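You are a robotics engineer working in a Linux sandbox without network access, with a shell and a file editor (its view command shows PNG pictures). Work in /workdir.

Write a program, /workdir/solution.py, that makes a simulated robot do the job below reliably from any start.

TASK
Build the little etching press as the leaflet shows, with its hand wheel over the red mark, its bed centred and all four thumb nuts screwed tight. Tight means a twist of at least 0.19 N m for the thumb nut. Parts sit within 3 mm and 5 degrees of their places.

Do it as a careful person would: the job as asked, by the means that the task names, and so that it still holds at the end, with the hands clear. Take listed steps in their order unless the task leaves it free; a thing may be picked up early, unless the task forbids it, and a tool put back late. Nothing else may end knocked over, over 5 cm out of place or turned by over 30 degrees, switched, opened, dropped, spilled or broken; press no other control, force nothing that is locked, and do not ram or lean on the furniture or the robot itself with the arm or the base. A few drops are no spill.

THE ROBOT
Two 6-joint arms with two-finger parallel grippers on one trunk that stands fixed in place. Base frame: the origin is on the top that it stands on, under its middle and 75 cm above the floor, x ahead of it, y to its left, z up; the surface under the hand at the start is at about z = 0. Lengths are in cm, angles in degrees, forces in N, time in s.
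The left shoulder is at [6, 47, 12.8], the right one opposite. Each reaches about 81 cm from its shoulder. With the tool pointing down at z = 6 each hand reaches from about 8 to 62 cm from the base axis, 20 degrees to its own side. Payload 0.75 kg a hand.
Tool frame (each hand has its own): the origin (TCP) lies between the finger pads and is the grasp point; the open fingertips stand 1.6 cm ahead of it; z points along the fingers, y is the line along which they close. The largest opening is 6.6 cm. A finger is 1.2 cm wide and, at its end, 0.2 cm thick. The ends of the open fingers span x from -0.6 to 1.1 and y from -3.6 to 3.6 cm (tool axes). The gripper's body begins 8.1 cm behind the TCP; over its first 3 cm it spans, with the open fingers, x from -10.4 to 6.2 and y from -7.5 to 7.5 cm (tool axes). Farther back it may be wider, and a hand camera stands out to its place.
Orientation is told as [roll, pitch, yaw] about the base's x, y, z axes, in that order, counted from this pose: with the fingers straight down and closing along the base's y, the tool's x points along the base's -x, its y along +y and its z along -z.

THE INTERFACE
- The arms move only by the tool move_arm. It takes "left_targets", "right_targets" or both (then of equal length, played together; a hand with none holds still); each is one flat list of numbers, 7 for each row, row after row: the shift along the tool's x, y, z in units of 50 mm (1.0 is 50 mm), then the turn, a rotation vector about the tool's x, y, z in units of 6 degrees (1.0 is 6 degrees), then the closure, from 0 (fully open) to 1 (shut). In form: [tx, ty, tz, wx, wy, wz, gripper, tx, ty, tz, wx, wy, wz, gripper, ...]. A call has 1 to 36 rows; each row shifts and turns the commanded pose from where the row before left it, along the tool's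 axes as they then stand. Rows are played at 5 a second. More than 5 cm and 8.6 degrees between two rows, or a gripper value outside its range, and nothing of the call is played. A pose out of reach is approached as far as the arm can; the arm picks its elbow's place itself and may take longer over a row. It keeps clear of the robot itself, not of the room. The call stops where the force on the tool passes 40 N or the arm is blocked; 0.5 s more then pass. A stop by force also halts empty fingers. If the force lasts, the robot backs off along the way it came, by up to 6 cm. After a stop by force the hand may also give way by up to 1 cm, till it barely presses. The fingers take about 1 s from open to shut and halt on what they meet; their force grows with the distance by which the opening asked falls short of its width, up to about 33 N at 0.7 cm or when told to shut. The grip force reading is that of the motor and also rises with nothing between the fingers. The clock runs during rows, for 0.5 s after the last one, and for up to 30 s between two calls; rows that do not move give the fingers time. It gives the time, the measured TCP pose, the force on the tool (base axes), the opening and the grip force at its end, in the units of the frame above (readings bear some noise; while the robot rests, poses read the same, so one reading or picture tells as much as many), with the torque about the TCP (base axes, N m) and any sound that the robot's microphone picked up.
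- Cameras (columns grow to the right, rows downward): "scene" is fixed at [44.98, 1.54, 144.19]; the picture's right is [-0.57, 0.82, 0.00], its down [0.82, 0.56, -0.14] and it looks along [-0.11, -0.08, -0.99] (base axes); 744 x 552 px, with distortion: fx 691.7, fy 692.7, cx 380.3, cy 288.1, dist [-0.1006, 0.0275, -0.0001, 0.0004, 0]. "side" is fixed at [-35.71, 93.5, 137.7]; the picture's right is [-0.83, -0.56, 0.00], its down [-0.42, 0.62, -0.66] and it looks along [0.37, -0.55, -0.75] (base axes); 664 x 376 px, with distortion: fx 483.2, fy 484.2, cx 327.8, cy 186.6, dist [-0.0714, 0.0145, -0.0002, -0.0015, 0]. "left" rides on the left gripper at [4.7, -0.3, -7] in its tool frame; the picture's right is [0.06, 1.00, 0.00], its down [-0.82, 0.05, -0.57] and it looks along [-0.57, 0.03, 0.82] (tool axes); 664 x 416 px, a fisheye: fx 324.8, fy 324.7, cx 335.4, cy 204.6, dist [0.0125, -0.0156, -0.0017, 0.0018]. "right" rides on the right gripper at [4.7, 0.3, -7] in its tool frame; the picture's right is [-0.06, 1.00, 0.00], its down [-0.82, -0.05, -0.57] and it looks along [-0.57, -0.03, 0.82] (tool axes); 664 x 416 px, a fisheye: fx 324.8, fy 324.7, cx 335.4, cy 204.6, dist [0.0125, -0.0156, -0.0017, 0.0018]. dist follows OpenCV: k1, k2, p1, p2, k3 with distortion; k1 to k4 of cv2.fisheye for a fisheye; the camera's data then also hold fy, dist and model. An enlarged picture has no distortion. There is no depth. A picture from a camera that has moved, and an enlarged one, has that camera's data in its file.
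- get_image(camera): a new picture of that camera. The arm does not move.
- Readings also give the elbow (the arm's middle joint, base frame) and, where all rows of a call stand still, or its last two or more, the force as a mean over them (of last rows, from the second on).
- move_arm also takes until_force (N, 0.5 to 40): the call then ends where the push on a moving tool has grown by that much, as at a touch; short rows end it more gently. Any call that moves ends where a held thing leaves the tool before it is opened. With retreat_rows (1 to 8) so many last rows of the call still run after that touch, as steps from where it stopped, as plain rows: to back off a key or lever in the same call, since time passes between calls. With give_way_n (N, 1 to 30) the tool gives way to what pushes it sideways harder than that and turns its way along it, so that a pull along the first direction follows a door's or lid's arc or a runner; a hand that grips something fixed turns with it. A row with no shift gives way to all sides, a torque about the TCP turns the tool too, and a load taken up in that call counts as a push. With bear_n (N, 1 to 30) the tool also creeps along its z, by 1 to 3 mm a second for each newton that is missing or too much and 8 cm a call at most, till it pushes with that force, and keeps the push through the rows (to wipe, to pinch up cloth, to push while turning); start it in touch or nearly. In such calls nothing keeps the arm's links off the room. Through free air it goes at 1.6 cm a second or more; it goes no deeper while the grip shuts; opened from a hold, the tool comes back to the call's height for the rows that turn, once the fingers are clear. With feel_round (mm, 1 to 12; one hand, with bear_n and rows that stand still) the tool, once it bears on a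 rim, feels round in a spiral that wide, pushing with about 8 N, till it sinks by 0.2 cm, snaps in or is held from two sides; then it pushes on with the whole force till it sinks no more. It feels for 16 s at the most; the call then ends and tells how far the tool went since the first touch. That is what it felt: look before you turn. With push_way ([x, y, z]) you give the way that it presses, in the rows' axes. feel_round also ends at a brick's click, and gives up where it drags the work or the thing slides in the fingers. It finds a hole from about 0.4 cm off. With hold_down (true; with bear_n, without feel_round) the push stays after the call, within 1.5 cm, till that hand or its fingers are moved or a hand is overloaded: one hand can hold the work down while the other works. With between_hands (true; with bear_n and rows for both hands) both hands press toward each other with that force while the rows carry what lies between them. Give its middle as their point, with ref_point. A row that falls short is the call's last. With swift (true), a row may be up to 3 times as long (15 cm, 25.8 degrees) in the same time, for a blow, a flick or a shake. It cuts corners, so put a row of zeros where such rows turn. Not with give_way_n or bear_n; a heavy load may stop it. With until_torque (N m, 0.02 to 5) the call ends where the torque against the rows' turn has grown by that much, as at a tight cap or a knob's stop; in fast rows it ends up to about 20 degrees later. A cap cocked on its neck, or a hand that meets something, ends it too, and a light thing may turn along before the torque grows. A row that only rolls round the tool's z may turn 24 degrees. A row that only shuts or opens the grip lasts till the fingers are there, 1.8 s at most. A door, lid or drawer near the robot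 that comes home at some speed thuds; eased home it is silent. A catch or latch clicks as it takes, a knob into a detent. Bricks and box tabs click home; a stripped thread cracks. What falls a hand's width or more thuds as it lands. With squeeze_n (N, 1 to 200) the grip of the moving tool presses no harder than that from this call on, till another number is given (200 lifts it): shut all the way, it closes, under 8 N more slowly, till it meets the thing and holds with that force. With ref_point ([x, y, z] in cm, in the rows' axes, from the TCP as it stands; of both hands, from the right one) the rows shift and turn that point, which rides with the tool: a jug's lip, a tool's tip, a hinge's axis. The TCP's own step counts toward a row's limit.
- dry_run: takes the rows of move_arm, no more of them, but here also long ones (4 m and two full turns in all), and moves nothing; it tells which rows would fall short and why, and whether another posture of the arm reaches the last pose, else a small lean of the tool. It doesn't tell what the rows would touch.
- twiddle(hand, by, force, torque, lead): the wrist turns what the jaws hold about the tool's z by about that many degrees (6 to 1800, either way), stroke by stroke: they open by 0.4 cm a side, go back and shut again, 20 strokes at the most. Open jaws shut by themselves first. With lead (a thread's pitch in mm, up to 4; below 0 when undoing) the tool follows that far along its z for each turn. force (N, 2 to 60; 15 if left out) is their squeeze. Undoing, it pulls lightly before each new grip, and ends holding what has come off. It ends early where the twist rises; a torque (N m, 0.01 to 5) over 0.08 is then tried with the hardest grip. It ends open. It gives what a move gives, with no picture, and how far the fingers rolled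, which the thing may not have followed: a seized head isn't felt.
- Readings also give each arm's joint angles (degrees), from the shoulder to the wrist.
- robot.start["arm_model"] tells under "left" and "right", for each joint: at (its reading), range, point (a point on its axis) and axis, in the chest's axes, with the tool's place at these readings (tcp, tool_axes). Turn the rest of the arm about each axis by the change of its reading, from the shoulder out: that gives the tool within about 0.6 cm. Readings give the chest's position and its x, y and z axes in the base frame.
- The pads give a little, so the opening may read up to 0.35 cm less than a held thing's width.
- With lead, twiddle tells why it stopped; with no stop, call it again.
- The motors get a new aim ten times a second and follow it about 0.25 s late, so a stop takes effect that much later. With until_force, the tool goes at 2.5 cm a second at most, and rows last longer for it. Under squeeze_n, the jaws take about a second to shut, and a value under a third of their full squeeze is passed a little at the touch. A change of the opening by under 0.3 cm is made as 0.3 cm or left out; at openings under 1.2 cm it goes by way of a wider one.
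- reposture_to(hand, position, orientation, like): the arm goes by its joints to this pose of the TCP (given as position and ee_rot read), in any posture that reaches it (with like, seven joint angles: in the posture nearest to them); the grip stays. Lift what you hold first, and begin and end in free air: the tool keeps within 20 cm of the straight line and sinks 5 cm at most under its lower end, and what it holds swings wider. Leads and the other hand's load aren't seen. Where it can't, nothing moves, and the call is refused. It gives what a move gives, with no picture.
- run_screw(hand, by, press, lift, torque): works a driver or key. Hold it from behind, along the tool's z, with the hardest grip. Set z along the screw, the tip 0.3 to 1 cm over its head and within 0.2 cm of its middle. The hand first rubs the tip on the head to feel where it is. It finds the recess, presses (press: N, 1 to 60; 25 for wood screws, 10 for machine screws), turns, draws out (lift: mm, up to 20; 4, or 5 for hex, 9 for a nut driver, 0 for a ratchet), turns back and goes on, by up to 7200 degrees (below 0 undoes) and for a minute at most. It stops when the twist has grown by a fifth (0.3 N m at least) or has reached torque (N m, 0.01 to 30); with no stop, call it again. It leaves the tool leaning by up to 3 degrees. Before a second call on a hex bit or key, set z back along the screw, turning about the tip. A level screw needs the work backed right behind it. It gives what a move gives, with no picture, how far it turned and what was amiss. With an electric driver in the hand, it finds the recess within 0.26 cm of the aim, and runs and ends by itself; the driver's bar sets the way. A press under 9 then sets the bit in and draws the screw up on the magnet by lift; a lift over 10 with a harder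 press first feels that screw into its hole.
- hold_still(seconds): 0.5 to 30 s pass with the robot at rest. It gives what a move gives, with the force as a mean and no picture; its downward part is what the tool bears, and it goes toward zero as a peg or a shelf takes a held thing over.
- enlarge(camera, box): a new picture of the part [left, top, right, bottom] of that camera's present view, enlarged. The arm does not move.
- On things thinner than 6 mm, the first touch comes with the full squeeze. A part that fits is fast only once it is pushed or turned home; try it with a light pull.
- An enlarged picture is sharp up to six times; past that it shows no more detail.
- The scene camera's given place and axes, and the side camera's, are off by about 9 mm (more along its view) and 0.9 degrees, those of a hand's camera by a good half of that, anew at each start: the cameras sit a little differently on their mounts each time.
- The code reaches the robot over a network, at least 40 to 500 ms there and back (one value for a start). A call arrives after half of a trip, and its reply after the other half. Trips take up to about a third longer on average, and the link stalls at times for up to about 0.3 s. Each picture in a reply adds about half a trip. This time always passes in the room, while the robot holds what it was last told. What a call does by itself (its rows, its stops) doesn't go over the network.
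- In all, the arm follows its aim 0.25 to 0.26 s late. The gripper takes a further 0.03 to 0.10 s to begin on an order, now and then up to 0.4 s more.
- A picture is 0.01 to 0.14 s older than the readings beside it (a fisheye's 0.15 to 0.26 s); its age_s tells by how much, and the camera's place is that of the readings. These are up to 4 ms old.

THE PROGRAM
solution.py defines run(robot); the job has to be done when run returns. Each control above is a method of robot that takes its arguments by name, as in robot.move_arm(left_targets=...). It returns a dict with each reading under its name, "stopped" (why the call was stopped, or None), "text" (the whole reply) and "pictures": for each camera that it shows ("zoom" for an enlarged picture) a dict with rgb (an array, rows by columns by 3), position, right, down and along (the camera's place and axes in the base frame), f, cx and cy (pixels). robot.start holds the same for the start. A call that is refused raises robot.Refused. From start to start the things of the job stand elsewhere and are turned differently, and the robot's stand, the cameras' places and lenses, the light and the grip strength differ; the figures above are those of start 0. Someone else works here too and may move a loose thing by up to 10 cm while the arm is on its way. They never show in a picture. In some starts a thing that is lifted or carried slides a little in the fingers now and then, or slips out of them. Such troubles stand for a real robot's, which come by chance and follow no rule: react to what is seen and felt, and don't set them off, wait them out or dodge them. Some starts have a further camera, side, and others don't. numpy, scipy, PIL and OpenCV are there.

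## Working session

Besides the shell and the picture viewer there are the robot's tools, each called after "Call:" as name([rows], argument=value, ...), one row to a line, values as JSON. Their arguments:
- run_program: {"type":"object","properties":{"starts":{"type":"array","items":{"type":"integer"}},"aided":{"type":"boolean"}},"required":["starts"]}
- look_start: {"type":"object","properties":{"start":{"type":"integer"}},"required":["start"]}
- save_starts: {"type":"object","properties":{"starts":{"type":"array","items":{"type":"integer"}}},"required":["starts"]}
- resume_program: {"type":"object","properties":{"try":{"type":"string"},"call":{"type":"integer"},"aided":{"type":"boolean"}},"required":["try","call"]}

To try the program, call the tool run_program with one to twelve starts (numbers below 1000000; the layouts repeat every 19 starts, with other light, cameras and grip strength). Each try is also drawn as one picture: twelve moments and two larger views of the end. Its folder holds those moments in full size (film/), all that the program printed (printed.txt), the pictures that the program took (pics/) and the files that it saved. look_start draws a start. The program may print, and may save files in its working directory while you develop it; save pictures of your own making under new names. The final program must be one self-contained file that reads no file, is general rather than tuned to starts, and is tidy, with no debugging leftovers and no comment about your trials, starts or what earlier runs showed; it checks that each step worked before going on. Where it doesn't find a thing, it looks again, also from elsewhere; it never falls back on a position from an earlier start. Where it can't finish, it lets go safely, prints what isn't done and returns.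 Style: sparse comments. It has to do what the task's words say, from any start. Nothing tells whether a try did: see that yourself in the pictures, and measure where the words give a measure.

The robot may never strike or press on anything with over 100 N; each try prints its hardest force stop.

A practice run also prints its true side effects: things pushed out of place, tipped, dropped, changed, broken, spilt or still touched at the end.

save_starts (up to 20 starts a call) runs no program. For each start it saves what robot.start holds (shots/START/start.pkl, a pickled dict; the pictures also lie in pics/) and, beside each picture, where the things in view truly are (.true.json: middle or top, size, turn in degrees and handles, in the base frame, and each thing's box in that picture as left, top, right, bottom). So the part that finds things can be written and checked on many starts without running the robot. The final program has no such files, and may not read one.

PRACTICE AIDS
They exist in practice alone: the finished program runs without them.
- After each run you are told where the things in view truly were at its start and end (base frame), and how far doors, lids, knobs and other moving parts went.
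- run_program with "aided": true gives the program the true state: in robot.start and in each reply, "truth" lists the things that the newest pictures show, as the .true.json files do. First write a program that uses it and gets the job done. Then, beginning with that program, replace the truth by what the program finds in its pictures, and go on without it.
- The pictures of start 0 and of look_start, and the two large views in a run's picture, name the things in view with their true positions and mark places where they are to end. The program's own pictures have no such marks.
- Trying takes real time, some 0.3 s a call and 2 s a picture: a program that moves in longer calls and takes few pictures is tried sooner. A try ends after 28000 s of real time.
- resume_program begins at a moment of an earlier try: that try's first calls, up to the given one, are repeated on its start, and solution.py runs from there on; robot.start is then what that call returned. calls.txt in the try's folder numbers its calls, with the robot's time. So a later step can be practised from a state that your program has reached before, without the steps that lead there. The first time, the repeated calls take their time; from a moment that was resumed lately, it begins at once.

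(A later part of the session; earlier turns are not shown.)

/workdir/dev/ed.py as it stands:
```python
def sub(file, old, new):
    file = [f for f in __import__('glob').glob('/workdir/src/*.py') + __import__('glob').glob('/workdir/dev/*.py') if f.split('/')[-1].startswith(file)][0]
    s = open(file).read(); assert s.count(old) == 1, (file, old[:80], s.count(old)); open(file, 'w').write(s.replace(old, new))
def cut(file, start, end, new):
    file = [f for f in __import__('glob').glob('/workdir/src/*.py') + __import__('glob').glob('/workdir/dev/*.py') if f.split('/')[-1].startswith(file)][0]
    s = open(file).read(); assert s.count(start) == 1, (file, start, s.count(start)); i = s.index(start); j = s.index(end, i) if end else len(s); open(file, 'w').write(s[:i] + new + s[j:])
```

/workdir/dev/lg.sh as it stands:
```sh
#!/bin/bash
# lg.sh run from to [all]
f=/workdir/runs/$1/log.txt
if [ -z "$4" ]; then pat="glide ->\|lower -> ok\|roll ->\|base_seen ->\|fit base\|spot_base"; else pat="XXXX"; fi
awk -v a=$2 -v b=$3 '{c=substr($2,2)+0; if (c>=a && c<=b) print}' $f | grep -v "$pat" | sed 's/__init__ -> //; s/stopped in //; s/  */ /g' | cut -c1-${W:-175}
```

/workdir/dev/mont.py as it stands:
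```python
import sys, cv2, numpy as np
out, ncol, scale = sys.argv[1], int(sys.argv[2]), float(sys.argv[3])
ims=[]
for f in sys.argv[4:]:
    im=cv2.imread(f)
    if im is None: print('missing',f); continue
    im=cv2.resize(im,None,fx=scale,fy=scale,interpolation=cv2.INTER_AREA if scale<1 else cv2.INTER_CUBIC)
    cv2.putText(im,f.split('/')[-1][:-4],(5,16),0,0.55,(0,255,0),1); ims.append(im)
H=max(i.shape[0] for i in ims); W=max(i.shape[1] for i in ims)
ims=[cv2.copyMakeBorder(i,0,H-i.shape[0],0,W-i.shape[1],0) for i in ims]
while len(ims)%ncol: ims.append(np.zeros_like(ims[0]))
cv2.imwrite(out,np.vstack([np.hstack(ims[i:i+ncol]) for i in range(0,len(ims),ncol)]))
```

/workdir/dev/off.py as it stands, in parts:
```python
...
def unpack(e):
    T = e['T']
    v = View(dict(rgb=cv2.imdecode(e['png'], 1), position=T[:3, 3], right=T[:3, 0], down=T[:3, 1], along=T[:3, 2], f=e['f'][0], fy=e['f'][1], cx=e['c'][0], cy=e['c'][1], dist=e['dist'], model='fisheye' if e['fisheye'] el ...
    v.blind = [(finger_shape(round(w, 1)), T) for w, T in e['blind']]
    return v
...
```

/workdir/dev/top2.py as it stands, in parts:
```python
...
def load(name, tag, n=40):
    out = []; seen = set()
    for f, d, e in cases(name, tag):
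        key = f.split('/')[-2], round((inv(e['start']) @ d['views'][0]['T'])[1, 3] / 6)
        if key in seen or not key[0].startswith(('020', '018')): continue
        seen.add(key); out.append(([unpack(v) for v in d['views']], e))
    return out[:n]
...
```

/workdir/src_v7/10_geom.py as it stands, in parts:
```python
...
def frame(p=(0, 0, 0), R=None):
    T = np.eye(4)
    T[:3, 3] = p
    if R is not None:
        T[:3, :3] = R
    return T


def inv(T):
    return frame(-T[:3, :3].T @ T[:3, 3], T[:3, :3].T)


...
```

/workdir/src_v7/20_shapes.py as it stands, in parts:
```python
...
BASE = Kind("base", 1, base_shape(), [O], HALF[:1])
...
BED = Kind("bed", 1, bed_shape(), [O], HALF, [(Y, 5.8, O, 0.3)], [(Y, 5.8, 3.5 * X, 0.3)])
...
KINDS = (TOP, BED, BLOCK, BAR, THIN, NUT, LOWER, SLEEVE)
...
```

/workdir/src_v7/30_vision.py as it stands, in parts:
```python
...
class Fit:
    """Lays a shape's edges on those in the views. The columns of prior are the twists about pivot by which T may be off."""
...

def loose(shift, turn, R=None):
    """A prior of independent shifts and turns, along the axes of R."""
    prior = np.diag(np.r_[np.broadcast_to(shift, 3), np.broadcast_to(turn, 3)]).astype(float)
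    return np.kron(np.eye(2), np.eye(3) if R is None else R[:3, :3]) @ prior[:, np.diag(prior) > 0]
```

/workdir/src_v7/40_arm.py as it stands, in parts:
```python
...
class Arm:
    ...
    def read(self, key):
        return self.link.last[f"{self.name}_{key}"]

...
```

```bash
cd /workdir && W=190 bash dev/lg.sh 026_start129 465 600 all | grep -v "glide\|lower" | cut -c1-200 | head -70; cd runs/026_start129; python3 ../../dev/mont.py ../../pics/m.png 4 0.5 v0371_recognise.jpg v0396_recognise.jpg v0405_inspect.jpg v0415_recognise.jpg
```

```text
 821 c465 pick -> ok w5.77
 821 c465 plan 6.3 right (8.0,-12.0,0.6) l0 e103 r0.00 o6.6 | right (8.0,-12.0,0.6) l0 e102 r0.00 o6.6 | right (27.5,-1.9,6.4) l0 e50 r0.35 o6.6
 824 c469 fit bed 0.56 n152 d[ 0.05 -0.02 0. 0.03 -0.36 0.03] s0 all 0.56
 824 c469 inspect -> True held [0.44 0.06 1.31] w5.77
 824 c469 plan 6.3 right (8.0,-12.0,0.6) l0 e103 r0.00 o6.6 | right (8.0,-12.0,0.6) l0 e102 r0.00 o6.6 | right (27.5,-1.9,6.4) l0 e50 r0.35 o6.6
 824 c469 put_down right (8.0,-12.0,0.6) l0 e103 r0.00 o6.6
 830 c473 release 
 833 c475 plan 2.3 right (7.9,-11.9,0.8) l1 e103 r0.00 o6.6 | right (27.5,-1.9,6.4) l0 e50 r0.35 o6.6
 837 c480 fit bed 0.61 n183 d[ 0.01 0.05 0.04 1.22 -0.71 -0.28] s0 all 0.61 0.41
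 837 c480 recognise -> True [ 7.95 -11.87 0.8 ] yaw60 tilt1.6 TRUE [2. 3.4 0.2] t3
 837 c480 plan 2.3 right (7.9,-11.9,0.8) l2 e104 r0.00 o6.6 | right (27.5,-1.9,6.4) l0 e50 r0.35 o6.6
 837 c480 pick right (7.9,-11.9,0.8) l2 e104 r0.00 o6.6
 848 c486 pick -> ok w5.78
 848 c486 plan 2.2 right (27.5,-1.9,6.4) l0 e50 r0.35 o6.6
 853 c490 fit bed 0.51 n152 d[ 0.04 -0.05 -0.03 -0.19 -0.09 0.18] s0 all 0.49 0.51 0.49 0.51 0.43 0.30 0.47 0.35
 853 c490 inspect -> True held [0.38 0.05 1.26] w5.78
 853 c490 fit base 0.76 n129 d[-0.01 -0.04 -0. -0.05 0.04 0.06] s-1 all 0.76
 853 c490 base_seen -> [-0. -0.03 -0. -0.05 0.04 0.06]
 853 c490 plan 2.0 right (27.5,-1.9,6.4) l0 e50 r0.35 o6.6
 853 c490 insert right (27.5,-1.9,6.4) l0 e50 r0.35 o6.6
 860 c494 release 
 863 c496 insert -> in
 863 c496 check_seat 
 863 c496 sides SIDES
 866 c500 fit base 0.71 n342 d[-0.03 -0.06 0.01 -0.03 0.05 0.01] s1 all 0.71
 866 c500 base_seen -> [-0.02 -0.05 0.01 -0.03 0.05 0.01]
 866 c500 fit bed 0.60 n187 d[ 0.05 -0.03 -0.46 -2.24 0.17 0.25] s0 all 0.58 0.59 0.60
 866 c500 check_seat -> SEATED [0. 0. 0.]
 866 c500 centre_bed -------- bed
 875 c505 fit base 0.71 n587 d[ 0. 0.04 0.04 0.08 -0.07 0.04] s0 all 0.71
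 875 c505 base_seen -> [-0.01 0.03 0.04 0.08 -0.07 0.04]
 875 c505 fit bed 0.46 n276 d[ 0.76 -0.02 0.05 -0.08 0.02 0.25] s0 all 0.46
 875 c505 measure -> bed [ 0.76 -0.01 4.45] yaw 30
 884 c510 anchor -> () F [-0.2, 0.1, -0.2] [-0.03, 0.02, 0.01]
 885 c511 back_off BACK right
 886 c512 anchor -> () F [0.1, -0.9, -0.8] [0.0, -0.01, 0.0]
 892 c518 fit base 0.70 n605 d[ 0. 0.02 0.03 0.07 -0.09 0.04] s1 all 0.70
 892 c518 base_seen -> [-0.01 0.01 0.03 0.07 -0.09 0.04]
 892 c518 fit bed 0.50 n273 d[ 0.74 0. 0.03 -0.06 -0.02 0.04] s0 all 0.50
 892 c518 measure -> bed [ 1.5 -0. 4.48] yaw 30
 902 c525 anchor -> () F [-1.1, -1.7, -1.2] [0.01, 0.05, -0.01]
 904 c526 back_off BACK right
 904 c527 anchor -> () F [1.3, 0.1, -0.1] [-0.02, 0.01, -0.01]
 910 c533 fit base 0.72 n652 d[ 0.02 0.04 -0.01 0.1 -0.06 0.04] s1 all 0.72
 910 c533 base_seen -> [ 0. 0.02 -0.01 0.1 -0.06 0.04]
 910 c533 fit bed 0.51 n274 d[ 0.4 -0. 0.01 -0.02 0.04 -0.02] s0 all 0.51
 910 c533 measure -> bed [ 1.9 -0. 4.49] yaw 30
 918 c538 anchor -> () F [0.9, 2.1, -0.2] [-0.01, -0.03, 0.04]
 920 c539 back_off BACK right
 921 c540 anchor -> () F [0.1, 0.7, -0.5] [-0.04, 0.03, 0.03]
 926 c546 fit base 0.71 n661 d[-0. 0.05 0.02 0.08 -0.05 0.05] s1 all 0.71
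 926 c546 base_seen -> [-0.01 0.03 0.02 0.08 -0.05 0.05]
 926 c546 fit bed 0.76 n271 d[ 2.25 -0.01 0.01 -0. 0.02 -0.02] s0 all 0.76
 926 c546 measure -> bed [4.16 0.01 4.5 ] yaw 30
 931 c549 back_off BACK right
 932 c550 anchor -> () F [-0.3, -1.2, -0.2] [0.02, 0.03, -0.03]
 938 c556 fit base 0.69 n598 d[ 0.03 0.05 0.04 0.12 -0.09 0.03] s1 all 0.69
 938 c556 base_seen -> [ 0.01 0.03 0.04 0.12 -0.09 0.03]
 938 c556 fit bed 0.75 n272 d[ 0.01 0. -0.01 0.01 -0.04 0.02] s0 all 0.75
 938 c556 measure -> bed [4.17 0.01 4.49] yaw 30
 942 c559 back_off BACK right
 944 c560 anchor -> () F [-0.7, 1.0, 0.5] [-0.02, 0.0, 0.02]
 949 c566 fit base 0.69 n611 d[ 0.02 0.06 0.04 0.13 -0.07 0.07] s0 all 0.69
 949 c566 base_seen -> [ 0. 0.04 0.04 0.13 -0.07 0.07]
 949 c566 fit bed 0.75 n268 d[-0. 0. -0. -0.03 0. -0.01] s0 all 0.75
 949 c566 measure -> bed [4.17 0.01 4.48] yaw 30
 954 c569 back_off BACK right
 955 c570 anchor -> () F [-1.2, -2.7, -1.6] [0.03, -0.02, -0.01]
 957 c571 centre_bed RAISED Unfinished('the bed is not centred')
 957 c571 Traceback (most recent call last):
```

View /workdir/pics/m.png

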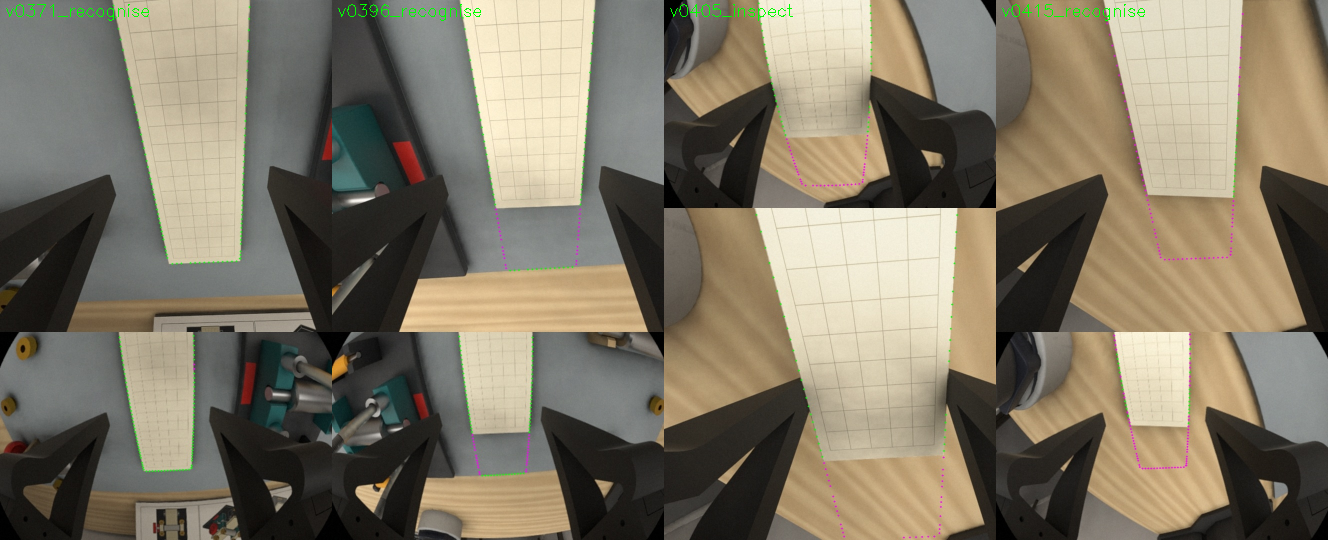

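```bash
cd /workdir && cat > /tmp/e.py <<'E'
exec(open('/workdir/dev/ed.py').read())
sub('30_', '''def loose(shift, turn, R=None):''', '''def lengthwise(fit):
    """The bed's sides still match where it has shifted along them. Gives the best of a fit and its rivals further along."""
    shifts = np.arange(-10.5, 11, 1.5) if fit.shape is BED.shape and 0.25 < fit.score < 0.8 else ()
    rivals = [Fit(fit.views, fit.shape, fit.T @ frame(x * X), loose((0.5, 0.1, 0.1), 1.0, fit.T), others=fit.others) for x in shifts]
    return max([fit] + rivals, key=lambda rival: (rival.score - 0.3 + 0.04 * (rival is fit)) * rival.count)


def loose(shift, turn, R=None):''')
E
python3 /tmp/e.py; cat > dev/bed1.py <<'E'
exec(open('/workdir/dev/off.py').read())
K={k.name:k for k in KINDS+(BASE,)}
rows=[]
for f in sorted(glob.glob(f'/workdir/runs/{sys.argv[1]}/v*.pkl')):
    if not any(t in f for t in ('recognise','inspect','check_seat','measure')): continue
    d=pickle.load(open(f,'rb'))
    for e in d['fits']:
        if e['kind']=='bed':
            views=[unpack(v) for v in d['views']]
            fit=Fit(views,BED.shape,e['T'],loose(.03,.1),others=[(K[n].shape,T) for n,T in e['others']],search=False)
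            s=fit.score; fit.score=min(s,.79); t=time.time(); b=lengthwise(fit)
            print(f.split('/')[-2][-8:],f.split('/')[-1][:16],f'{s:.2f} n{fit.count} -> {b.score:.2f} n{b.count}',(inv(fit.T)@b.T)[:3,3],f'{time.time()-t:.1f}s')
E
python3 dev/bed1.py 026_start129
```

```text
start129 v0371_recognise. 0.91 n182 -> 0.91 n182 [-0.  0.  0.] 1.3s
start129 v0396_recognise. 0.63 n186 -> 0.94 n130 [ 6.26 -0.    0.01] 1.3s
start129 v0405_inspect.pk 0.45 n156 -> 0.81 n111 [ 6.37  0.   -0.  ] 0.8s
start129 v0415_recognise. 0.29 n183 -> 0.74 n127 [ 6.25 -0.02 -0.13] 1.1s
start129 v0424_inspect.pk 0.48 n144 -> 0.60 n113 [ 4.4  -0.   -0.02] 0.7s
start129 v0428_inspect.pk 0.48 n148 -> 0.63 n108 [4.68 0.   0.  ] 0.6s
start129 v0438_recognise. 0.57 n183 -> 0.77 n144 [ 4.43 -0.   -0.03] 1.1s
start129 v0449_inspect.pk 0.61 n138 -> 0.61 n138 [0. 0. 0.] 0.6s
start129 v0459_recognise. 0.62 n185 -> 0.85 n147 [ 4.12 -0.    0.  ] 1.1s
start129 v0469_inspect.pk 0.56 n152 -> 0.72 n123 [4.02 0.   0.  ] 0.7s
start129 v0480_recognise. 0.61 n183 -> 0.84 n148 [ 3.98 -0.    0.  ] 1.1s
start129 v0490_inspect.pk 0.51 n153 -> 0.66 n126 [3.96 0.   0.  ] 0.7s
start129 v0500_check_seat 0.59 n188 -> 0.88 n148 [ 4.27  0.   -0.02] 1.2s
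start129 v0505_measure.pk 0.46 n276 -> 0.77 n276 [3.4  0.   0.04] 1.2s
start129 v0518_measure.pk 0.50 n276 -> 0.76 n274 [ 2.66 -0.    0.02] 1.3s
start129 v0533_measure.pk 0.52 n279 -> 0.76 n273 [ 2.25 -0.    0.  ] 1.3s
start129 v0546_measure.pk 0.76 n272 -> 0.76 n272 [0. 0. 0.] 1.2s
start129 v0556_measure.pk 0.75 n271 -> 0.75 n271 [0. 0. 0.] 1.2s
start129 v0566_measure.pk 0.75 n269 -> 0.75 n269 [0. 0. 0.] 1.3s
```

```bash
cd /workdir && wc -l src/*.py && cat dev/bed1.py && grep -n "def lengthwise" -A32 src/30_vision.py
```

```text
   211 src/10_geom.py
   218 src/20_shapes.py
   251 src/30_vision.py
   209 src/35_find.py
   258 src/40_arm.py
   319 src/50_plan.py
   629 src/60_job.py
  2095 total
exec(open('/workdir/dev/off.py').read())
K={k.name:k for k in KINDS+(BASE,)}
rows=[]
for f in sorted(glob.glob(f'/workdir/runs/{sys.argv[1]}/v*.pkl')):
    if not any(t in f for t in ('recognise','inspect','check_seat','measure')): continue
    d=pickle.load(open(f,'rb'))
    for e in d['fits']:
        if e['kind']=='bed':
            views=[unpack(v) for v in d['views']]
            fit=Fit(views,BED.shape,e['T'],loose(.03,.1),others=[(K[n].shape,T) for n,T in e['others']],search=False)
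            s=fit.score; fit.score=min(s,.79); t=time.time(); b=lengthwise(fit)
            print(f.split('/')[-2][-8:],f.split('/')[-1][:16],f'{s:.2f} n{fit.count} -> {b.score:.2f} n{b.count}',(inv(fit.T)@b.T)[:3,3],f'{time.time()-t:.1f}s')
240:def lengthwise(fit):
241-    """The bed's sides still match where it has shifted along them. Gives the best of a fit and its rivals further along."""
242-    shifts = np.arange(-10.5, 11, 1.5) if fit.shape is BED.shape and 0.25 < fit.score < 0.8 else ()
243-    rivals = [Fit(fit.views, fit.shape, fit.T @ frame(x * X), loose((0.5, 0.1, 0.1), 1.0, fit.T), others=fit.others) for x in shifts]
244-    return max([fit] + rivals, key=lambda rival: (rival.score - 0.3 + 0.04 * (rival is fit)) * rival.count)
245-
246-
247-def loose(shift, turn, R=None):
248-    """A prior of independent shifts and turns, along the axes of R."""
249-    prior = np.diag(np.r_[np.broadcast_to(shift, 3), np.broadcast_to(turn, 3)]).astype(float)
250-    return np.kron(np.eye(2), np.eye(3) if R is None else R[:3, :3]) @ prior[:, np.diag(prior) > 0]
251-
```

```bash
cd /workdir && cat src/60_job.py
```

```text
# ---------------------------------------------------------------- the job

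class Unfinished(Exception):
    """The job cannot go on."""


class Load:
    """What a hand holds; grasp is the tool's pose in the part's frame."""

    def __init__(self, arm, thing, grasp, width):
        self.arm, self.thing, self.grasp, self.width = arm, thing, grasp, width

    @property
    def pose(self):
        return self.arm.pose @ inv(self.grasp)


class Job:
    def __init__(self, robot):
        self.link = Link(robot)
        self.arms = [Arm(self.link, name) for name in ("left", "right")]
        self.space = Space(self.arms)
        self.seats = leaflet()
        self.seat, self.load, self.out = None, None, set(self.arms)
        self.looked, self.fitted = None, None    # what was seen from where the hand now is; a part let go at its seat
        self.error = frame()    # from where the base should be to where it was seen from there
        self.losses, self.eased = 0, False
        self.failures, self.doubts = [], []    # tool poses that did not work; places where no part was to be had

    # moving about

    def carried(self, arm):
        shape = hand_shape(round(arm.read("grip_width"), 1))
        if self.load and self.load.arm is arm:
            shape = Shape().include(shape).include(self.load.thing.shape, inv(self.load.grasp))
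        return shape

    def nearest(self, point):
        return min(self.arms, key=lambda arm: norm(point - arm.shoulder))

    def travel(self, arm, T):
        for other in self.out - {arm}:
            self.park(other)
        self.out.add(arm)
        self.go(arm, T)

    def go(self, arm, T):
        goal = arm.body.joints(T)[0]
        path = self.space.route(arm, self.carried(arm), goal) if np.isfinite(goal).all() else None
        if path is None:
            raise Stopped("no free way")
        arm.bias[:] = 0
        arm.follow(path)

    def park(self, arm):
        self.go(arm, frame((33, 42 * arm.side, 25), DOWN))
        self.out.discard(arm)

    def back_off(self, arm):
        """Up, and away from the arm's foot, as far as the arm reaches or till it is over everything."""
        arm.order, T = None, arm.pose
        lowest, out = apply(T, self.carried(arm).hull)[:, 2].min(), (T[:3, 3] - arm.shoulder) * [1, 1, 0]
        up = Z + 0.6 * unit(out) * (norm(out) < 17)
        path = arm.body.joints([shifted(T, h * up) for h in np.arange(0.5, max(CRUISE - lowest, 1), 0.5)])
        path = path[np.cumprod(path[:, 2] > 12) > 0]
        with contextlib.suppress(Stopped):
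            if len(path):
                arm.follow(path, 1.5)

    # looking round

    def vantage(self, arm, point, spin, out, aside):
        for lean in (*range(0, 40, 5), -15, -30, -45):
            R = rot(Z * heading(point - arm.shoulder)) @ rot([aside, -out - lean, 0]) @ rot(Z * spin) @ DOWN
            T = frame(point - R @ (arm.body.camera[:3, 3] + [-8, 0, 22.5]), R)
            T[2, 3] = max(T[2, 3], 17.5)
            if self.space.room(arm, arm.body.joints(T))[0] > 0 and self.space.clearance(self.carried(arm), T)[0] > 1:
                return T
        raise Stopped("no such view")

    def spot_base(self, view):
        """Looks for the base where it is expected, and else by its red mark."""
        fits, eye, press = [], view.T[:3, 3], self.space.press()
        held = [(self.load.thing.shape, self.load.pose)] if self.load else []
        for _ in range(0 if self.space.B is None else 3):
            fits.append(Fit([view], press, self.space.B, loose(0.5, 2.5), eye, held))
            if fits[-1].score > 0.55:
                break
        else:
            chart = Chart([view])
            for (x, y, yaw, _), more in itertools.product(chart.guesses(MARK, MARK.rests[0], chart.shown, 4), (0, 180)):
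                T = frame((x, y, PLATE), rot(Z * (yaw + more))) @ frame(6.8 * Y)
                fits.append(Fit([view], press, T, loose((0.5, 0.5, 1), (3, 3, 6)), np.array([x, y, PLATE]), held))
        for fit in sorted(fits, key=lambda fit: -fit.score)[:1]:
            fit = Fit([view], press, fit.T, loose(0.5, 2.0), eye, held, search=False)
            if fit.score > 0.5 and fit.count > 90:
                return fit
        return None

    def circle_base(self, arm):
        """Views of the base from one side after another, each with its fit or None."""
        angles = [(0, 5, 0), (70, 30, 0), (140, 15, 25), (60, 10, -25), (-60, 35, 15), (-130, 10, -20), (-50, 10, 28)]
        for i, (spin, out, aside) in enumerate(angles + list(RNG.uniform((-150, 0, -28), (150, 35, 28), (14, 3)))):
            guess = np.array([32, 6 * arm.side, PLATE]) + min(i, 6) * RNG.uniform(-2, 2, 3) * [1, 2, 0]
            try:
                self.travel(arm, self.vantage(arm, (guess if self.space.B is None else self.space.B[:3, 3]) + 3 * Z, spin, out, aside))
            except Stopped:
                continue
            view = arm.look()
            yield view, self.spot_base(view)
        raise Unfinished("the press's base was not found")

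    def calibrate(self, arm):
        """Learns the arm's true geometry from the base. Returns the views."""
        space, views, settled = self.space, [], self.space.B is not None
        for view, fit in self.circle_base(arm):
            views.append(view)
            if fit:
                if space.B is None:
                    space.rebase(fit.T)
                space.B = arm.body.learn(view.q, view.T, fit, space.B, settled)
            if arm.body.agreed >= 7:
                return [arm.mount(view, view.q) for view in views]

    def survey(self, arm, cells, views=(), height=23):
        """Takes pictures till all the cells have been seen well."""
        space, views = self.space, list(views)

        def worth(view):
            return ramp(view.sharpness(cells, space.stand + space.placed()[:1]), 0.55, 0.8)

        seen, options, chosen = np.max([np.zeros(len(cells))] + [worth(view) for view in views], 0), [], []
        for cell in cells[RNG.integers(len(cells), size=260)]:
            R = rot(Z * heading(cell - arm.shoulder)) @ rot(Y * RNG.uniform(-12, 25)) @ rot(Z * RNG.uniform(0, 360)) @ DOWN
            reach = np.clip(norm((cell - arm.shoulder)[:2]) + RNG.uniform(-8, 8), 22, 46)
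            T = frame(arm.shoulder * [1, 1, 0] + reach * unit((cell - arm.shoulder) * [1, 1, 0]) + height * Z, R)
            q = arm.body.joints(T)[0]
            if space.room(arm, q)[0] > 0.5 and space.clearance(hand_shape(OPEN), T)[0] > 1:
                options.append((T, worth(arm.mount(arm.lens, q))))
        while options and len(chosen) < 9:
            T, gain = max(options, key=lambda option: np.maximum(option[1] - seen, 0).sum())
            if np.maximum(gain - seen, 0).sum() < 3:
                break
            chosen.append(T)
            seen = np.maximum(seen, gain)
        while chosen:
            T = chosen.pop(np.argmin(norm((arm.body.joints(chosen) - arm.q) * [2, 1, 1, 1, 1, 1])))
            try:
                self.travel(arm, T)
                views.append(arm.look())
            except Stopped:
                self.back_off(arm)
        return views

    def cells(self, arm):
        P = np.array([(x, y, 1.0) for x in range(0, 57, 2) for y in range(-59, 60, 2)])
        P[:, 2] = np.maximum(self.space.heights[Chart.cell(P)] + 0.5, 1)
        return P[(P[:, 1] * arm.side > -8) & (self.space.stand[0][0].distance(P) > 1.5)
                 & ((P[:, 0] > 10) | (np.abs(P[:, 1]) < 45)) & self.space.table[Chart.cell(P)]]

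    def note(self, chart, kind, area=True):
        """Adds the missing parts of a kind that the chart shows in the area. A doubtful one gets a close look first."""
        space, doubtful = self.space, []
        area &= space.inland & chart.clear & (sum(norm(chart.grid - p) < 1.5 for p in self.doubts) < 2)
        for form, fallen in ((kind.cradled, False), (kind, False), (kind, True)):
            known = space.placed() + space.cradles() * (form is kind)
            for fit in chart.find(form, space.missing(kind) + 2, area, space.heights, known, None, fallen) if form and space.missing(kind) else ():
                thing = Thing(kind, fit.T, form is not kind)
                if fit.worth < 0.5 or fallen:
                    doubtful.append((fit.worth - 0.05 * fallen, thing))
                elif space.wants(thing):
                    space.add(thing)
        for _, thing in sorted(doubtful, key=lambda pair: -pair[0])[:space.missing(kind) + 3]:
            if not space.wants(thing):
                continue
            if any(self.recognise(arm, thing, True) for arm in itertools.islice(self.sides(thing.T[:3, 3]), 2)):
                space.add(thing)
            else:
                self.doubts.append(thing.T[:3, 3] * [1, 1, 0])

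    def explore(self):
        views = []
        for arm in self.arms:
            arm.grip(OPEN)
        for arm in self.arms[::-1]:
            views += self.survey(arm, self.cells(arm), self.calibrate(arm))
        self.stock(Chart(views))

    def stock(self, chart):
        space = self.space
        space.table, space.mat = chart.ground(space.B)
        apart = Chart.apart(space.stand)
        space.table |= apart < 4    # a part can lie on the flange of an arm's foot
        space.inland = (cv2.erode(np.uint8(space.table), disc(3)) > 0) & (apart > 1.6) & (Chart.grid[..., 0] > -1)
        space.rebase(space.B)
        for kind in KINDS:
            self.note(chart, kind)

    def review(self, chart, area):
        """Forgets the loose parts that the chart does not show where they were. Gives their kinds."""
        space, gone = self.space, []
        for thing in space.things[:]:
            if not thing.seated and (area & chart.clear)[Chart.cell(thing.T[:3, 3])]:
                others = space.placed([thing])
                fit = Fit(chart.showing(thing.kind, thing.T, others), thing.shape, thing.T, loose(0.2, 2.0), others=others)
                if fit.count > 25 and fit.score < 0.25:
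                    space.take(thing)
                    gone.append(thing.kind)
        return gone

    def search(self, kind, near=None):
        """Looks for a missing part, first round where it was and then everywhere. Returns whether one was found."""
        missing, middle = self.space.missing(kind), O if near is None else near
        arms = sorted(self.arms, key=lambda arm: norm(middle - arm.shoulder))
        rounds = [(arms[0], 18, 14)] * (near is not None) + [(arm, height, 200) for height in (22, 18) for arm in arms]
        for arm, height, radius in rounds:
            cells = self.cells(arm)
            cells = cells[norm(cells - middle) < radius]
            if len(cells):
                arm.grip(OPEN)
                chart, area = Chart(self.survey(arm, cells, height=height)), norm(Chart.grid - middle) < radius + 4
                for sought in dict.fromkeys([*self.review(chart, area), kind]):
                    self.note(chart, sought, area)
            if self.space.missing(kind) < missing:
                return True
        return False

    def lost(self, thing):
        self.space.take(thing)
        self.losses += 1
        self.doubts.append(thing.T[:3, 3] * [1, 1, 0])
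        self.search(thing.kind, self.doubts[-1])

    # close looks

    def sides(self, point):
        """Brings a hand's camera to one view of a point after another."""
        arm = self.nearest(point)
        for spin, out, aside in RNG.uniform((-150, -5, -15), (150, 20, 15), (12, 3)):
            try:
                self.travel(arm, self.vantage(arm, point, spin, out, aside))
            except Stopped:
                self.back_off(arm)
            else:
                yield arm

    def recognise(self, arm, thing, doubtful=False):
        """Renews a loose part's pose from the hand's camera. Returns whether it is there."""
        space, kind = self.space, thing.kind
        arm.grip(OPEN)
        views, others = arm.study(apply(thing.T, kind.shape.hull)), space.placed([thing])
        if space.on_base(thing):
            fits = [Fit(views, kind.shape, thing.T, loose(0.25, 3.0), others=others)]
        else:
            near = space.table & (norm(Chart.grid - thing.T[:3, 3] * [1, 1, 0]) < 3.5)
            others += space.vacant * (not thing.cradled)
            fits = Chart(views).find(kind.cradled if thing.cradled else kind, 1, near, space.heights, others, thing.T)
        for fit in fits:
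            needed = 2.2 if doubtful else 1.0 if norm((fit.T - thing.T)[:3, 3]) < 0.35 else 1.9
            if (fit.score - 0.25) * np.sqrt(min(fit.count, 150)) > needed:
                turned = kind is TOP and fit.T[:3, 1] @ thing.T[:3, 1] < 0    # the wheel can be out of view
                thing.T = fit.T @ frame(R=HALF[int(turned)])
                return True
        return False

    def refind(self, arm, thing):
        if self.recognise(arm, thing):
            return
        if self.space.on_base(thing):
            self.fitted = thing
        else:
            self.lost(thing)

    def base_seen(self, arm, views):
        """The motion from where the base should be to where these views put it. A base that has slid is followed."""
        space = self.space
        held = [(self.load.thing.shape, self.load.pose)] if self.load else []

        def close():
            return Fit(views, BASE.shape, space.B, loose(0.06, 0.2), views[0].T[:3, 3], space.placed()[1:] + held, search=False)

        fit = close()
        if fit.score < 0.47 and fit.count > 30:
            wide = Fit(views, space.press(), space.B, loose((0.5, 0.5, 0.05), (0.15, 0.15, 2.5)), others=held)
            space.rebase((wide if wide.score > 0.47 else next(fit for _, fit in self.circle_base(arm) if fit)).T)
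            fit = close()
        return fit.T @ inv(space.B) if fit.score > 0.35 else frame()

    def inspect(self):
        """Renews the pose of the load in the fingers. Returns the views, or None if it is not seen there."""
        load, arm = self.load, self.load.arm
        shape, pad = load.thing.shape, apply(arm.pose, (PAD, 0, 0.9))
        views = arm.study(apply(load.pose, shape.hull))
        fits = [Fit(views, shape, load.pose, loose((0.2, 0.08, 0.2), (1.5, 3, 1.5), arm.pose), pad)]
        for tip in (0, 12, -12, 25, -25, 40, -40) * (fits[0].score < 0.5):
            T = twist(np.r_[O, arm.pose[:3, 1] * tip], pad) @ load.pose
            fits.append(Fit(views, shape, T, loose((0.7, 0.1, 0.4), (2, 6, 2), arm.pose), pad))
        best = max(fits, key=lambda fit: fit.score)
        if best.score < 0.35:
            return None
        load.grasp = inv(best.T) @ arm.pose
        return views

    def check_seat(self):
        """Looks, from more sides if need be, whether the part has come to rest in its seat, or else where it is."""
        space, seat, thing, views = self.space, self.seat, self.fitted, []
        thing.T = space.B @ seat.T
        for i, arm in zip(range(3), itertools.chain(list(self.out), self.sides(thing.T[:3, 3]))):
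            arm.grip(OPEN)
            views += arm.study(apply(thing.T, thing.shape.hull))
            error = self.base_seen(arm, views[-2:])
            for view in views[-2:]:
                view.T = inv(error) @ view.T
            others = space.placed([thing])
            best = Fit(views, thing.shape, thing.T, loose(seat.play, 0.7), others=others)
            if best.score < 0.6:
                rivals = [Fit(views, thing.shape, shifted(thing.T, rise * Z), loose((0.2, 0.2, 0.3), 4.0), others=others)
                          for rise in np.arange(0, seat.entry + 0.7, 0.6)]
                rivals = [fit for fit in rivals if fit.score > best.score + 0.07 and fit.T[2, 3] > best.T[2, 3] - 0.15]
                best = max(rivals + [best], key=lambda fit: fit.score * fit.count / (fit.count + 12))
            if best.count > 30 and best.score > 0.45 - 0.05 * i and (np.abs(gap(inv(thing.T) @ best.T, frame())) <= seat.slack).all():
                self.fitted, thing.seated, seat.thing = None, True, thing
                return
        self.fitted, thing.T = None, best.T
        if best.score < 0.42:
            self.lost(thing)
        elif seat.kind is BAR and norm((inv(space.B @ seat.T) @ thing.T)[:3, 3] - 0.62 * Z) < 0.28:    # it rests on the roller's end
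            self.eased = not self.eased
            if self.eased:
                self.fitted = thing
                self.ease_roller()

    def measure(self, arm, thing, prior):
        """Renews the pose of a part in the press. Gives its place in the base's frame."""
        views = arm.study(apply(thing.T, thing.shape.hull))
        error = self.base_seen(arm, views)
        fit = Fit(views, thing.shape, error @ thing.T, prior, others=[(other, error @ T) for other, T in self.space.placed([thing])])
        if fit.score < 0.35:
            raise Stopped(f"the {thing.kind.name} is not seen")
        thing.T = inv(error) @ fit.T
        return fit.T[:3, 3], (inv(self.space.B) @ thing.T)[:3, 3]

    # handling

    def holds(self):
        """Whether the load is still between the fingers; if not, it is looked for."""
        load = self.load
        if load.arm.read("grip_width") > load.width - 0.75:
            return True
        self.load, load.thing.T = None, load.pose
        self.back_off(load.arm)
        if norm((self.space.B @ self.seat.T - load.thing.T)[:2, 3]) < 2:
            self.space.things.append(load.thing)
            self.fitted = load.thing
        else:
            self.search(load.thing.kind, load.thing.T[:3, 3] * [1, 1, 0])
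        return False

    def pick(self, move):
        arm, thing = move.arm, move.stop.thing
        tips = corners((0, -move.opening / 2, TIP), (1, move.opening / 2, TIP))
        arm.grip(move.opening)
        top = min(apply(thing.T, thing.shape.hull)[:, 2].max() - apply(move.above(0), tips)[:, 2].min(), 3.0)
        arm.lower(move.above(top + 0.5), tips, 2.0)
        arm.settle(move.above(top + 0.5), tips, (0.15, 0.15, 0.3))
        if all(arm.lower(move.above(height), tips, 1.0) for height in [top - 1] * int(top > move.rise + 1.8) + [move.rise]):
            arm.settle(move.above(move.rise), tips, (0.25, 0.25, 0.15), 2)
            if abs(arm.grip(0) + 0.1 - move.width) < 0.45:
                held = inv(arm.pose) @ thing.T
                held[1, 3] = 0
                self.load = Load(arm, thing, inv(held), move.width)
                self.space.take(thing)
        if not self.load:
            self.failures.append((arm, move.above(0)))
            arm.grip(move.opening)
        arm.bias[:] = 0
        arm.glide(move.hover, 1.2)
        thing.misses += not self.load
        if thing.misses > 2 and not self.load:
            self.lost(thing)

    def release(self, move):
        load, self.load = self.load, None
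        load.thing.T = load.pose
        self.space.things.append(load.thing)
        load.arm.grip(move.opening)
        load.arm.bias[:] = 0
        here = load.arm.pose
        load.arm.glide(shifted(here, (move.hover[2, 3] - here[2, 3]) * Z), 1.2)

    def put_down(self, move):
        arm, hull = move.arm, apply(inv(move.tool), self.load.thing.shape.hull)
        if arm.lower(move.above(2.4), hull, 2.0) and arm.lower(move.above(0.9), hull, 1.5):
            arm.settle(move.above(0.9), hull, (0.3, 0.3, 0.25))
            arm.lower(move.above(-0.15), hull, 0.6)
        self.release(move)

    def set_aside(self):
        move = Plan(self.space, self.seat, [], self.load, []).aside()
        self.travel(move.arm, move.hover)
        self.put_down(move)

    def insert(self, move):
        """Lines the load up over its seat, lowers it by steps and lets it go. Where it catches on the way, it is lifted and tried again."""
        arm, seat, shape = move.arm, self.seat, self.load.thing.shape
        low = apply(move.pose, shape.hull)[:, 2] < move.pose[2, 3] - 0.2
        points = apply(inv(move.tool), shape.hull[low] * [0.75, 0.75, 1])

        def at(height, aside=O):
            return shifted(self.error @ move.above(height), aside)

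        steps = [*np.arange(seat.entry - 1, move.rise + 0.3, -2.0), move.rise]
        arm.lower(at(seat.entry + 0.35), points, 1.5)
        arm.settle(at(seat.entry + 0.35), points, (0.07, 0.07, 0.22), 12)
        if arm.lower(at(steps.pop(0)), points, 0.4):
            for aside in [O, O, *circle(O, Z, 0.08, 3)[0]]:
                while steps and arm.lower(at(steps[0], aside), points, 0.6):
                    steps.pop(0)
                if not steps:
                    if seat.kind in (BLOCK, BAR):    # their play on the posts goes outward, away from the rollers' ends
                        arm.glide(at(move.rise, 0.035 * seat.T[1, 3] * self.space.B[:3, 1]))
                    self.fitted = self.load.thing
                    return self.release(move)
                arm.bias[:] = 0
                arm.glide(at((arm.pose - at(0))[2, 3] + 0.6), 0.8)
                arm.settle(at((arm.pose - at(0))[2, 3]), points, (0.07, 0.07, 0.3), 3)
        self.failures.append((arm, move.above(0)))
        arm.bias[:] = 0
        arm.glide(move.hover, 1.2)

    def approach(self, move):
        """Goes over a stop and looks at the part to be taken, or at the one in the hand."""
        arm = move.arm
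        self.travel(arm, move.hover)
        self.looked = move.stop.thing or self.load
        if not self.load:
            self.refind(arm, self.looked)
        elif self.holds():
            views = self.inspect()
            self.error = self.base_seen(arm, views) if views and move.stop.seat else frame()
            self.load.thing.misses += not views
            if not views and self.load.thing.misses % 2:
                self.set_aside()

    def step(self):
        """Does the next thing toward filling the seat."""
        space, seat = self.space, self.seat
        if self.load and not self.holds():
            return
        if self.fitted:
            return self.check_seat()
        things = [thing for thing in space.things if thing.kind is seat.kind and not thing.seated]
        if not self.load and not things:
            if not self.search(seat.kind):
                raise Unfinished(f"no {seat.kind.name} was found that the fingers can take")
            return
        things = list(filter(space.on_base, things)) or things
        moves = Plan(space, seat, things, self.load, self.failures).moves
        if not moves and not self.load and self.looked is not things[0]:
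            self.looked = things[0]
            for arm in self.sides(things[0].T[:3, 3]):
                return self.refind(arm, things[0])
        awkward = not moves and not self.load
        if awkward:    # it is laid in the open first: taken near an end or, if small, from any side as if it stood upright
            things[0].T = frame(things[0].T[:3, 3]) if seat.kind.small else things[0].T
            moves = Plan(space, seat, things[:1], None, self.failures, seat.kind.ends).moves
        if not moves:
            return self.set_aside() if self.load else self.lost(things[0])
        move = moves[0]
        try:
            if self.looked is not (move.stop.thing or self.load) or not alike(move.hover, move.arm.pose):
                return self.approach(move)
            self.looked = None
            (self.pick if not self.load else self.insert if move.stop.seat else self.put_down)(move)
        except Stopped:
            self.failures.append((move.arm, move.above(0)))
            raise
        if self.load and awkward:
            self.set_aside()

    def fill(self, seat):
        """Brings a part to its seat, a step at a time, and plans anew after each look."""
        self.seat, self.failures, self.doubts, self.losses, self.eased = seat, [], [], 0, False
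        for _ in range(70):
            try:
                self.step()
            except Stopped:
                self.looked = None
                for arm in self.out:
                    self.back_off(arm)
            if seat.thing:
                return
            if self.losses > 7:
                break
        raise Unfinished(f"a {seat.kind.name} could not be put in its place")

    def stroke(self, arm, fast, twist_wanted):
        """Turns the nut between the fingers, bearing down so that the base stays put. Gives the twist that it took, if it came to a stop."""
        reached = 0
        arm.anchor(0.55)
        if not (arm.roll(285, until_torque=0.12) if fast else arm.roll(175, 5, until_torque=0.1)):
            arm.anchor(0.55)
            for _ in range(16):
                arm.roll(3)
                reached = max(reached, arm.read("ft_torque")[2])
                if reached > twist_wanted:
                    break
        arm.anchor()
        return reached

    def tighten(self, seat):
        """Turns a nut down stroke by stroke, slowly for the last two turns, till it has taken well over the twist asked for."""
        nut, twist_wanted, reached = seat.thing, 0.37, 0
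        arm = self.nearest(nut.T[:3, 3])
        flats = wound_back = heading(nut.T[:3, 3] - arm.shoulder) + 150
        for _ in range(30):
            R = rot(Z * (wound_back + (flats - wound_back + 15) % 30 - 15)) @ DOWN
            try:
                arm.grip(3.8)
                if norm((arm.pose - nut.T)[:2, 3]) < 0.5:
                    arm.roll(arm.body.joints(frame(arm.pose[:3, 3], R))[0, 5] - arm.q[5])
                else:
                    self.back_off(arm)
                    self.travel(arm, frame(nut.T[:3, 3] + 4 * Z, R))
                middle, place = self.measure(arm, nut, loose((0.1, 0.1, 0.2), 1.0))
                height = place[2] - NUT_SEAT
                if reached > 0.27 and height < 0.15:
                    if reached > twist_wanted:
                        seat.tight = True
                        return self.back_off(arm)
                    twist_wanted = max(twist_wanted - 0.02, 0.31)
                T, reached = frame(middle + 1.3 * Z, R), 0
                if norm((arm.pose - T)[:2, 3]) > 1 or (arm.pose - T)[2, 3] > 0.6 and not arm.lower(T, [O], 1.5):
                    raise Stopped("the fingers are not round the nut")
                arm.settle(T, [X, -X], (0.09, 0.09, 0.15))
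                if abs(arm.grip(0) - 2.25) < 0.3:
                    reached = self.stroke(arm, height > 0.2, twist_wanted)
                    flats = heading(arm.pose[:3, 1]) + 15 * (arm.read("grip_width") > 2.32)    # it is wider across its corners
            except Stopped:
                arm.grip(3.8)
                self.back_off(arm)
        raise Unfinished("a thumb nut would not go tight")

    def slide(self, arm, T, by):
        """Takes hold of a part in the press, with the tool at T, and shifts it."""
        tips = [TIP * Z]
        arm.lower(shifted(T, 1.3 * Z), tips, 2.0)
        arm.settle(shifted(T, 1.3 * Z), tips, 0.12 + 0.18 * np.abs(unit(by) + 0.7 * Z))
        if arm.lower(T, tips, 1.0):
            arm.grip(0)
            arm.settle(shifted(arm.pose, by), tips, 0.3 - 0.24 * np.abs(unit(by)), 4)
            arm.anchor()
        arm.grip(OPEN)
        self.back_off(arm)

    def ease_roller(self):
        """Shifts the top roller along its axle, away from the bar's seat."""
        B = self.space.B
        arm = self.nearest(B[:3, 3])
        T = B @ frame(7.5 * Z, rot(-90 * arm.side * Z) @ DOWN)
        arm.grip(OPEN)
        self.travel(arm, shifted(T, 7 * Z))
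        self.slide(arm, T, -0.05 * self.seat.T[1, 3] * B[:3, 1])

    def centre_bed(self, within):
        """Looks whether the bed is centred, and else slides it there by its near end."""
        space, bed = self.space, next(seat.thing for seat in self.seats if seat.kind is BED)
        arm = self.nearest(space.B[:3, 3])
        for i in range(6):
            end = space.B @ frame((-8.5, 0, 5.95), DOWN)
            try:
                arm.grip(OPEN)
                self.travel(arm, shifted(end, 8 * Z))
                middle, place = self.measure(arm, bed, loose((0.5, 0.06, 0.05), 0.5, space.B))
                if abs(place[0]) < min(within + 0.02 * i, 0.22):
                    return
                self.slide(arm, shifted(end, middle - apply(space.B, (0, 0, place[2]))), -place[0] * space.B[:3, 0])
            except Stopped:
                arm.grip(OPEN)
                self.back_off(arm)
        raise Unfinished("the bed is not centred")

    def build(self):
        self.explore()
        for seat in self.seats:
            self.fill(seat)
            if seat.kind is NUT:
                self.tighten(seat)
            if seat.kind is BED:
                self.centre_bed(0.12)
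        self.centre_bed(0.2)

    def let_go(self):
        """Lays the load in a free place or, failing that, lowers it till it touches and leaves it there."""
        for _ in range(3):
            with contextlib.suppress(Stopped):
                return self.set_aside()
            if not self.load:
                return
        arm, self.load = self.load.arm, None
        with contextlib.suppress(Stopped):
            while arm.lower(shifted(arm.pose, -0.8 * Z), [O], 0.8):
                pass
        with contextlib.suppress(Stopped):
            arm.grip(OPEN)
        self.back_off(arm)

    def finish(self):
        if self.load:
            self.let_go()
        for arm in self.arms * 2:
            try:
                if arm in self.out:
                    arm.grip(min(arm.read("grip_width") + 1.2, OPEN))
                    self.park(arm)
            except Stopped:
                self.back_off(arm)


def run(robot):
    job = Job(robot)
    try:
        job.build()
    except Exception as trouble:
        missing = ", ".join(seat.kind.name for seat in job.seats if not seat.thing) or "nothing"
        slack = sum(seat.kind is NUT and not seat.tight for seat in job.seats)
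        print(f"Not finished: {trouble}. Not in place: {missing}. Nuts not tight: {slack}.")
    job.finish()
```

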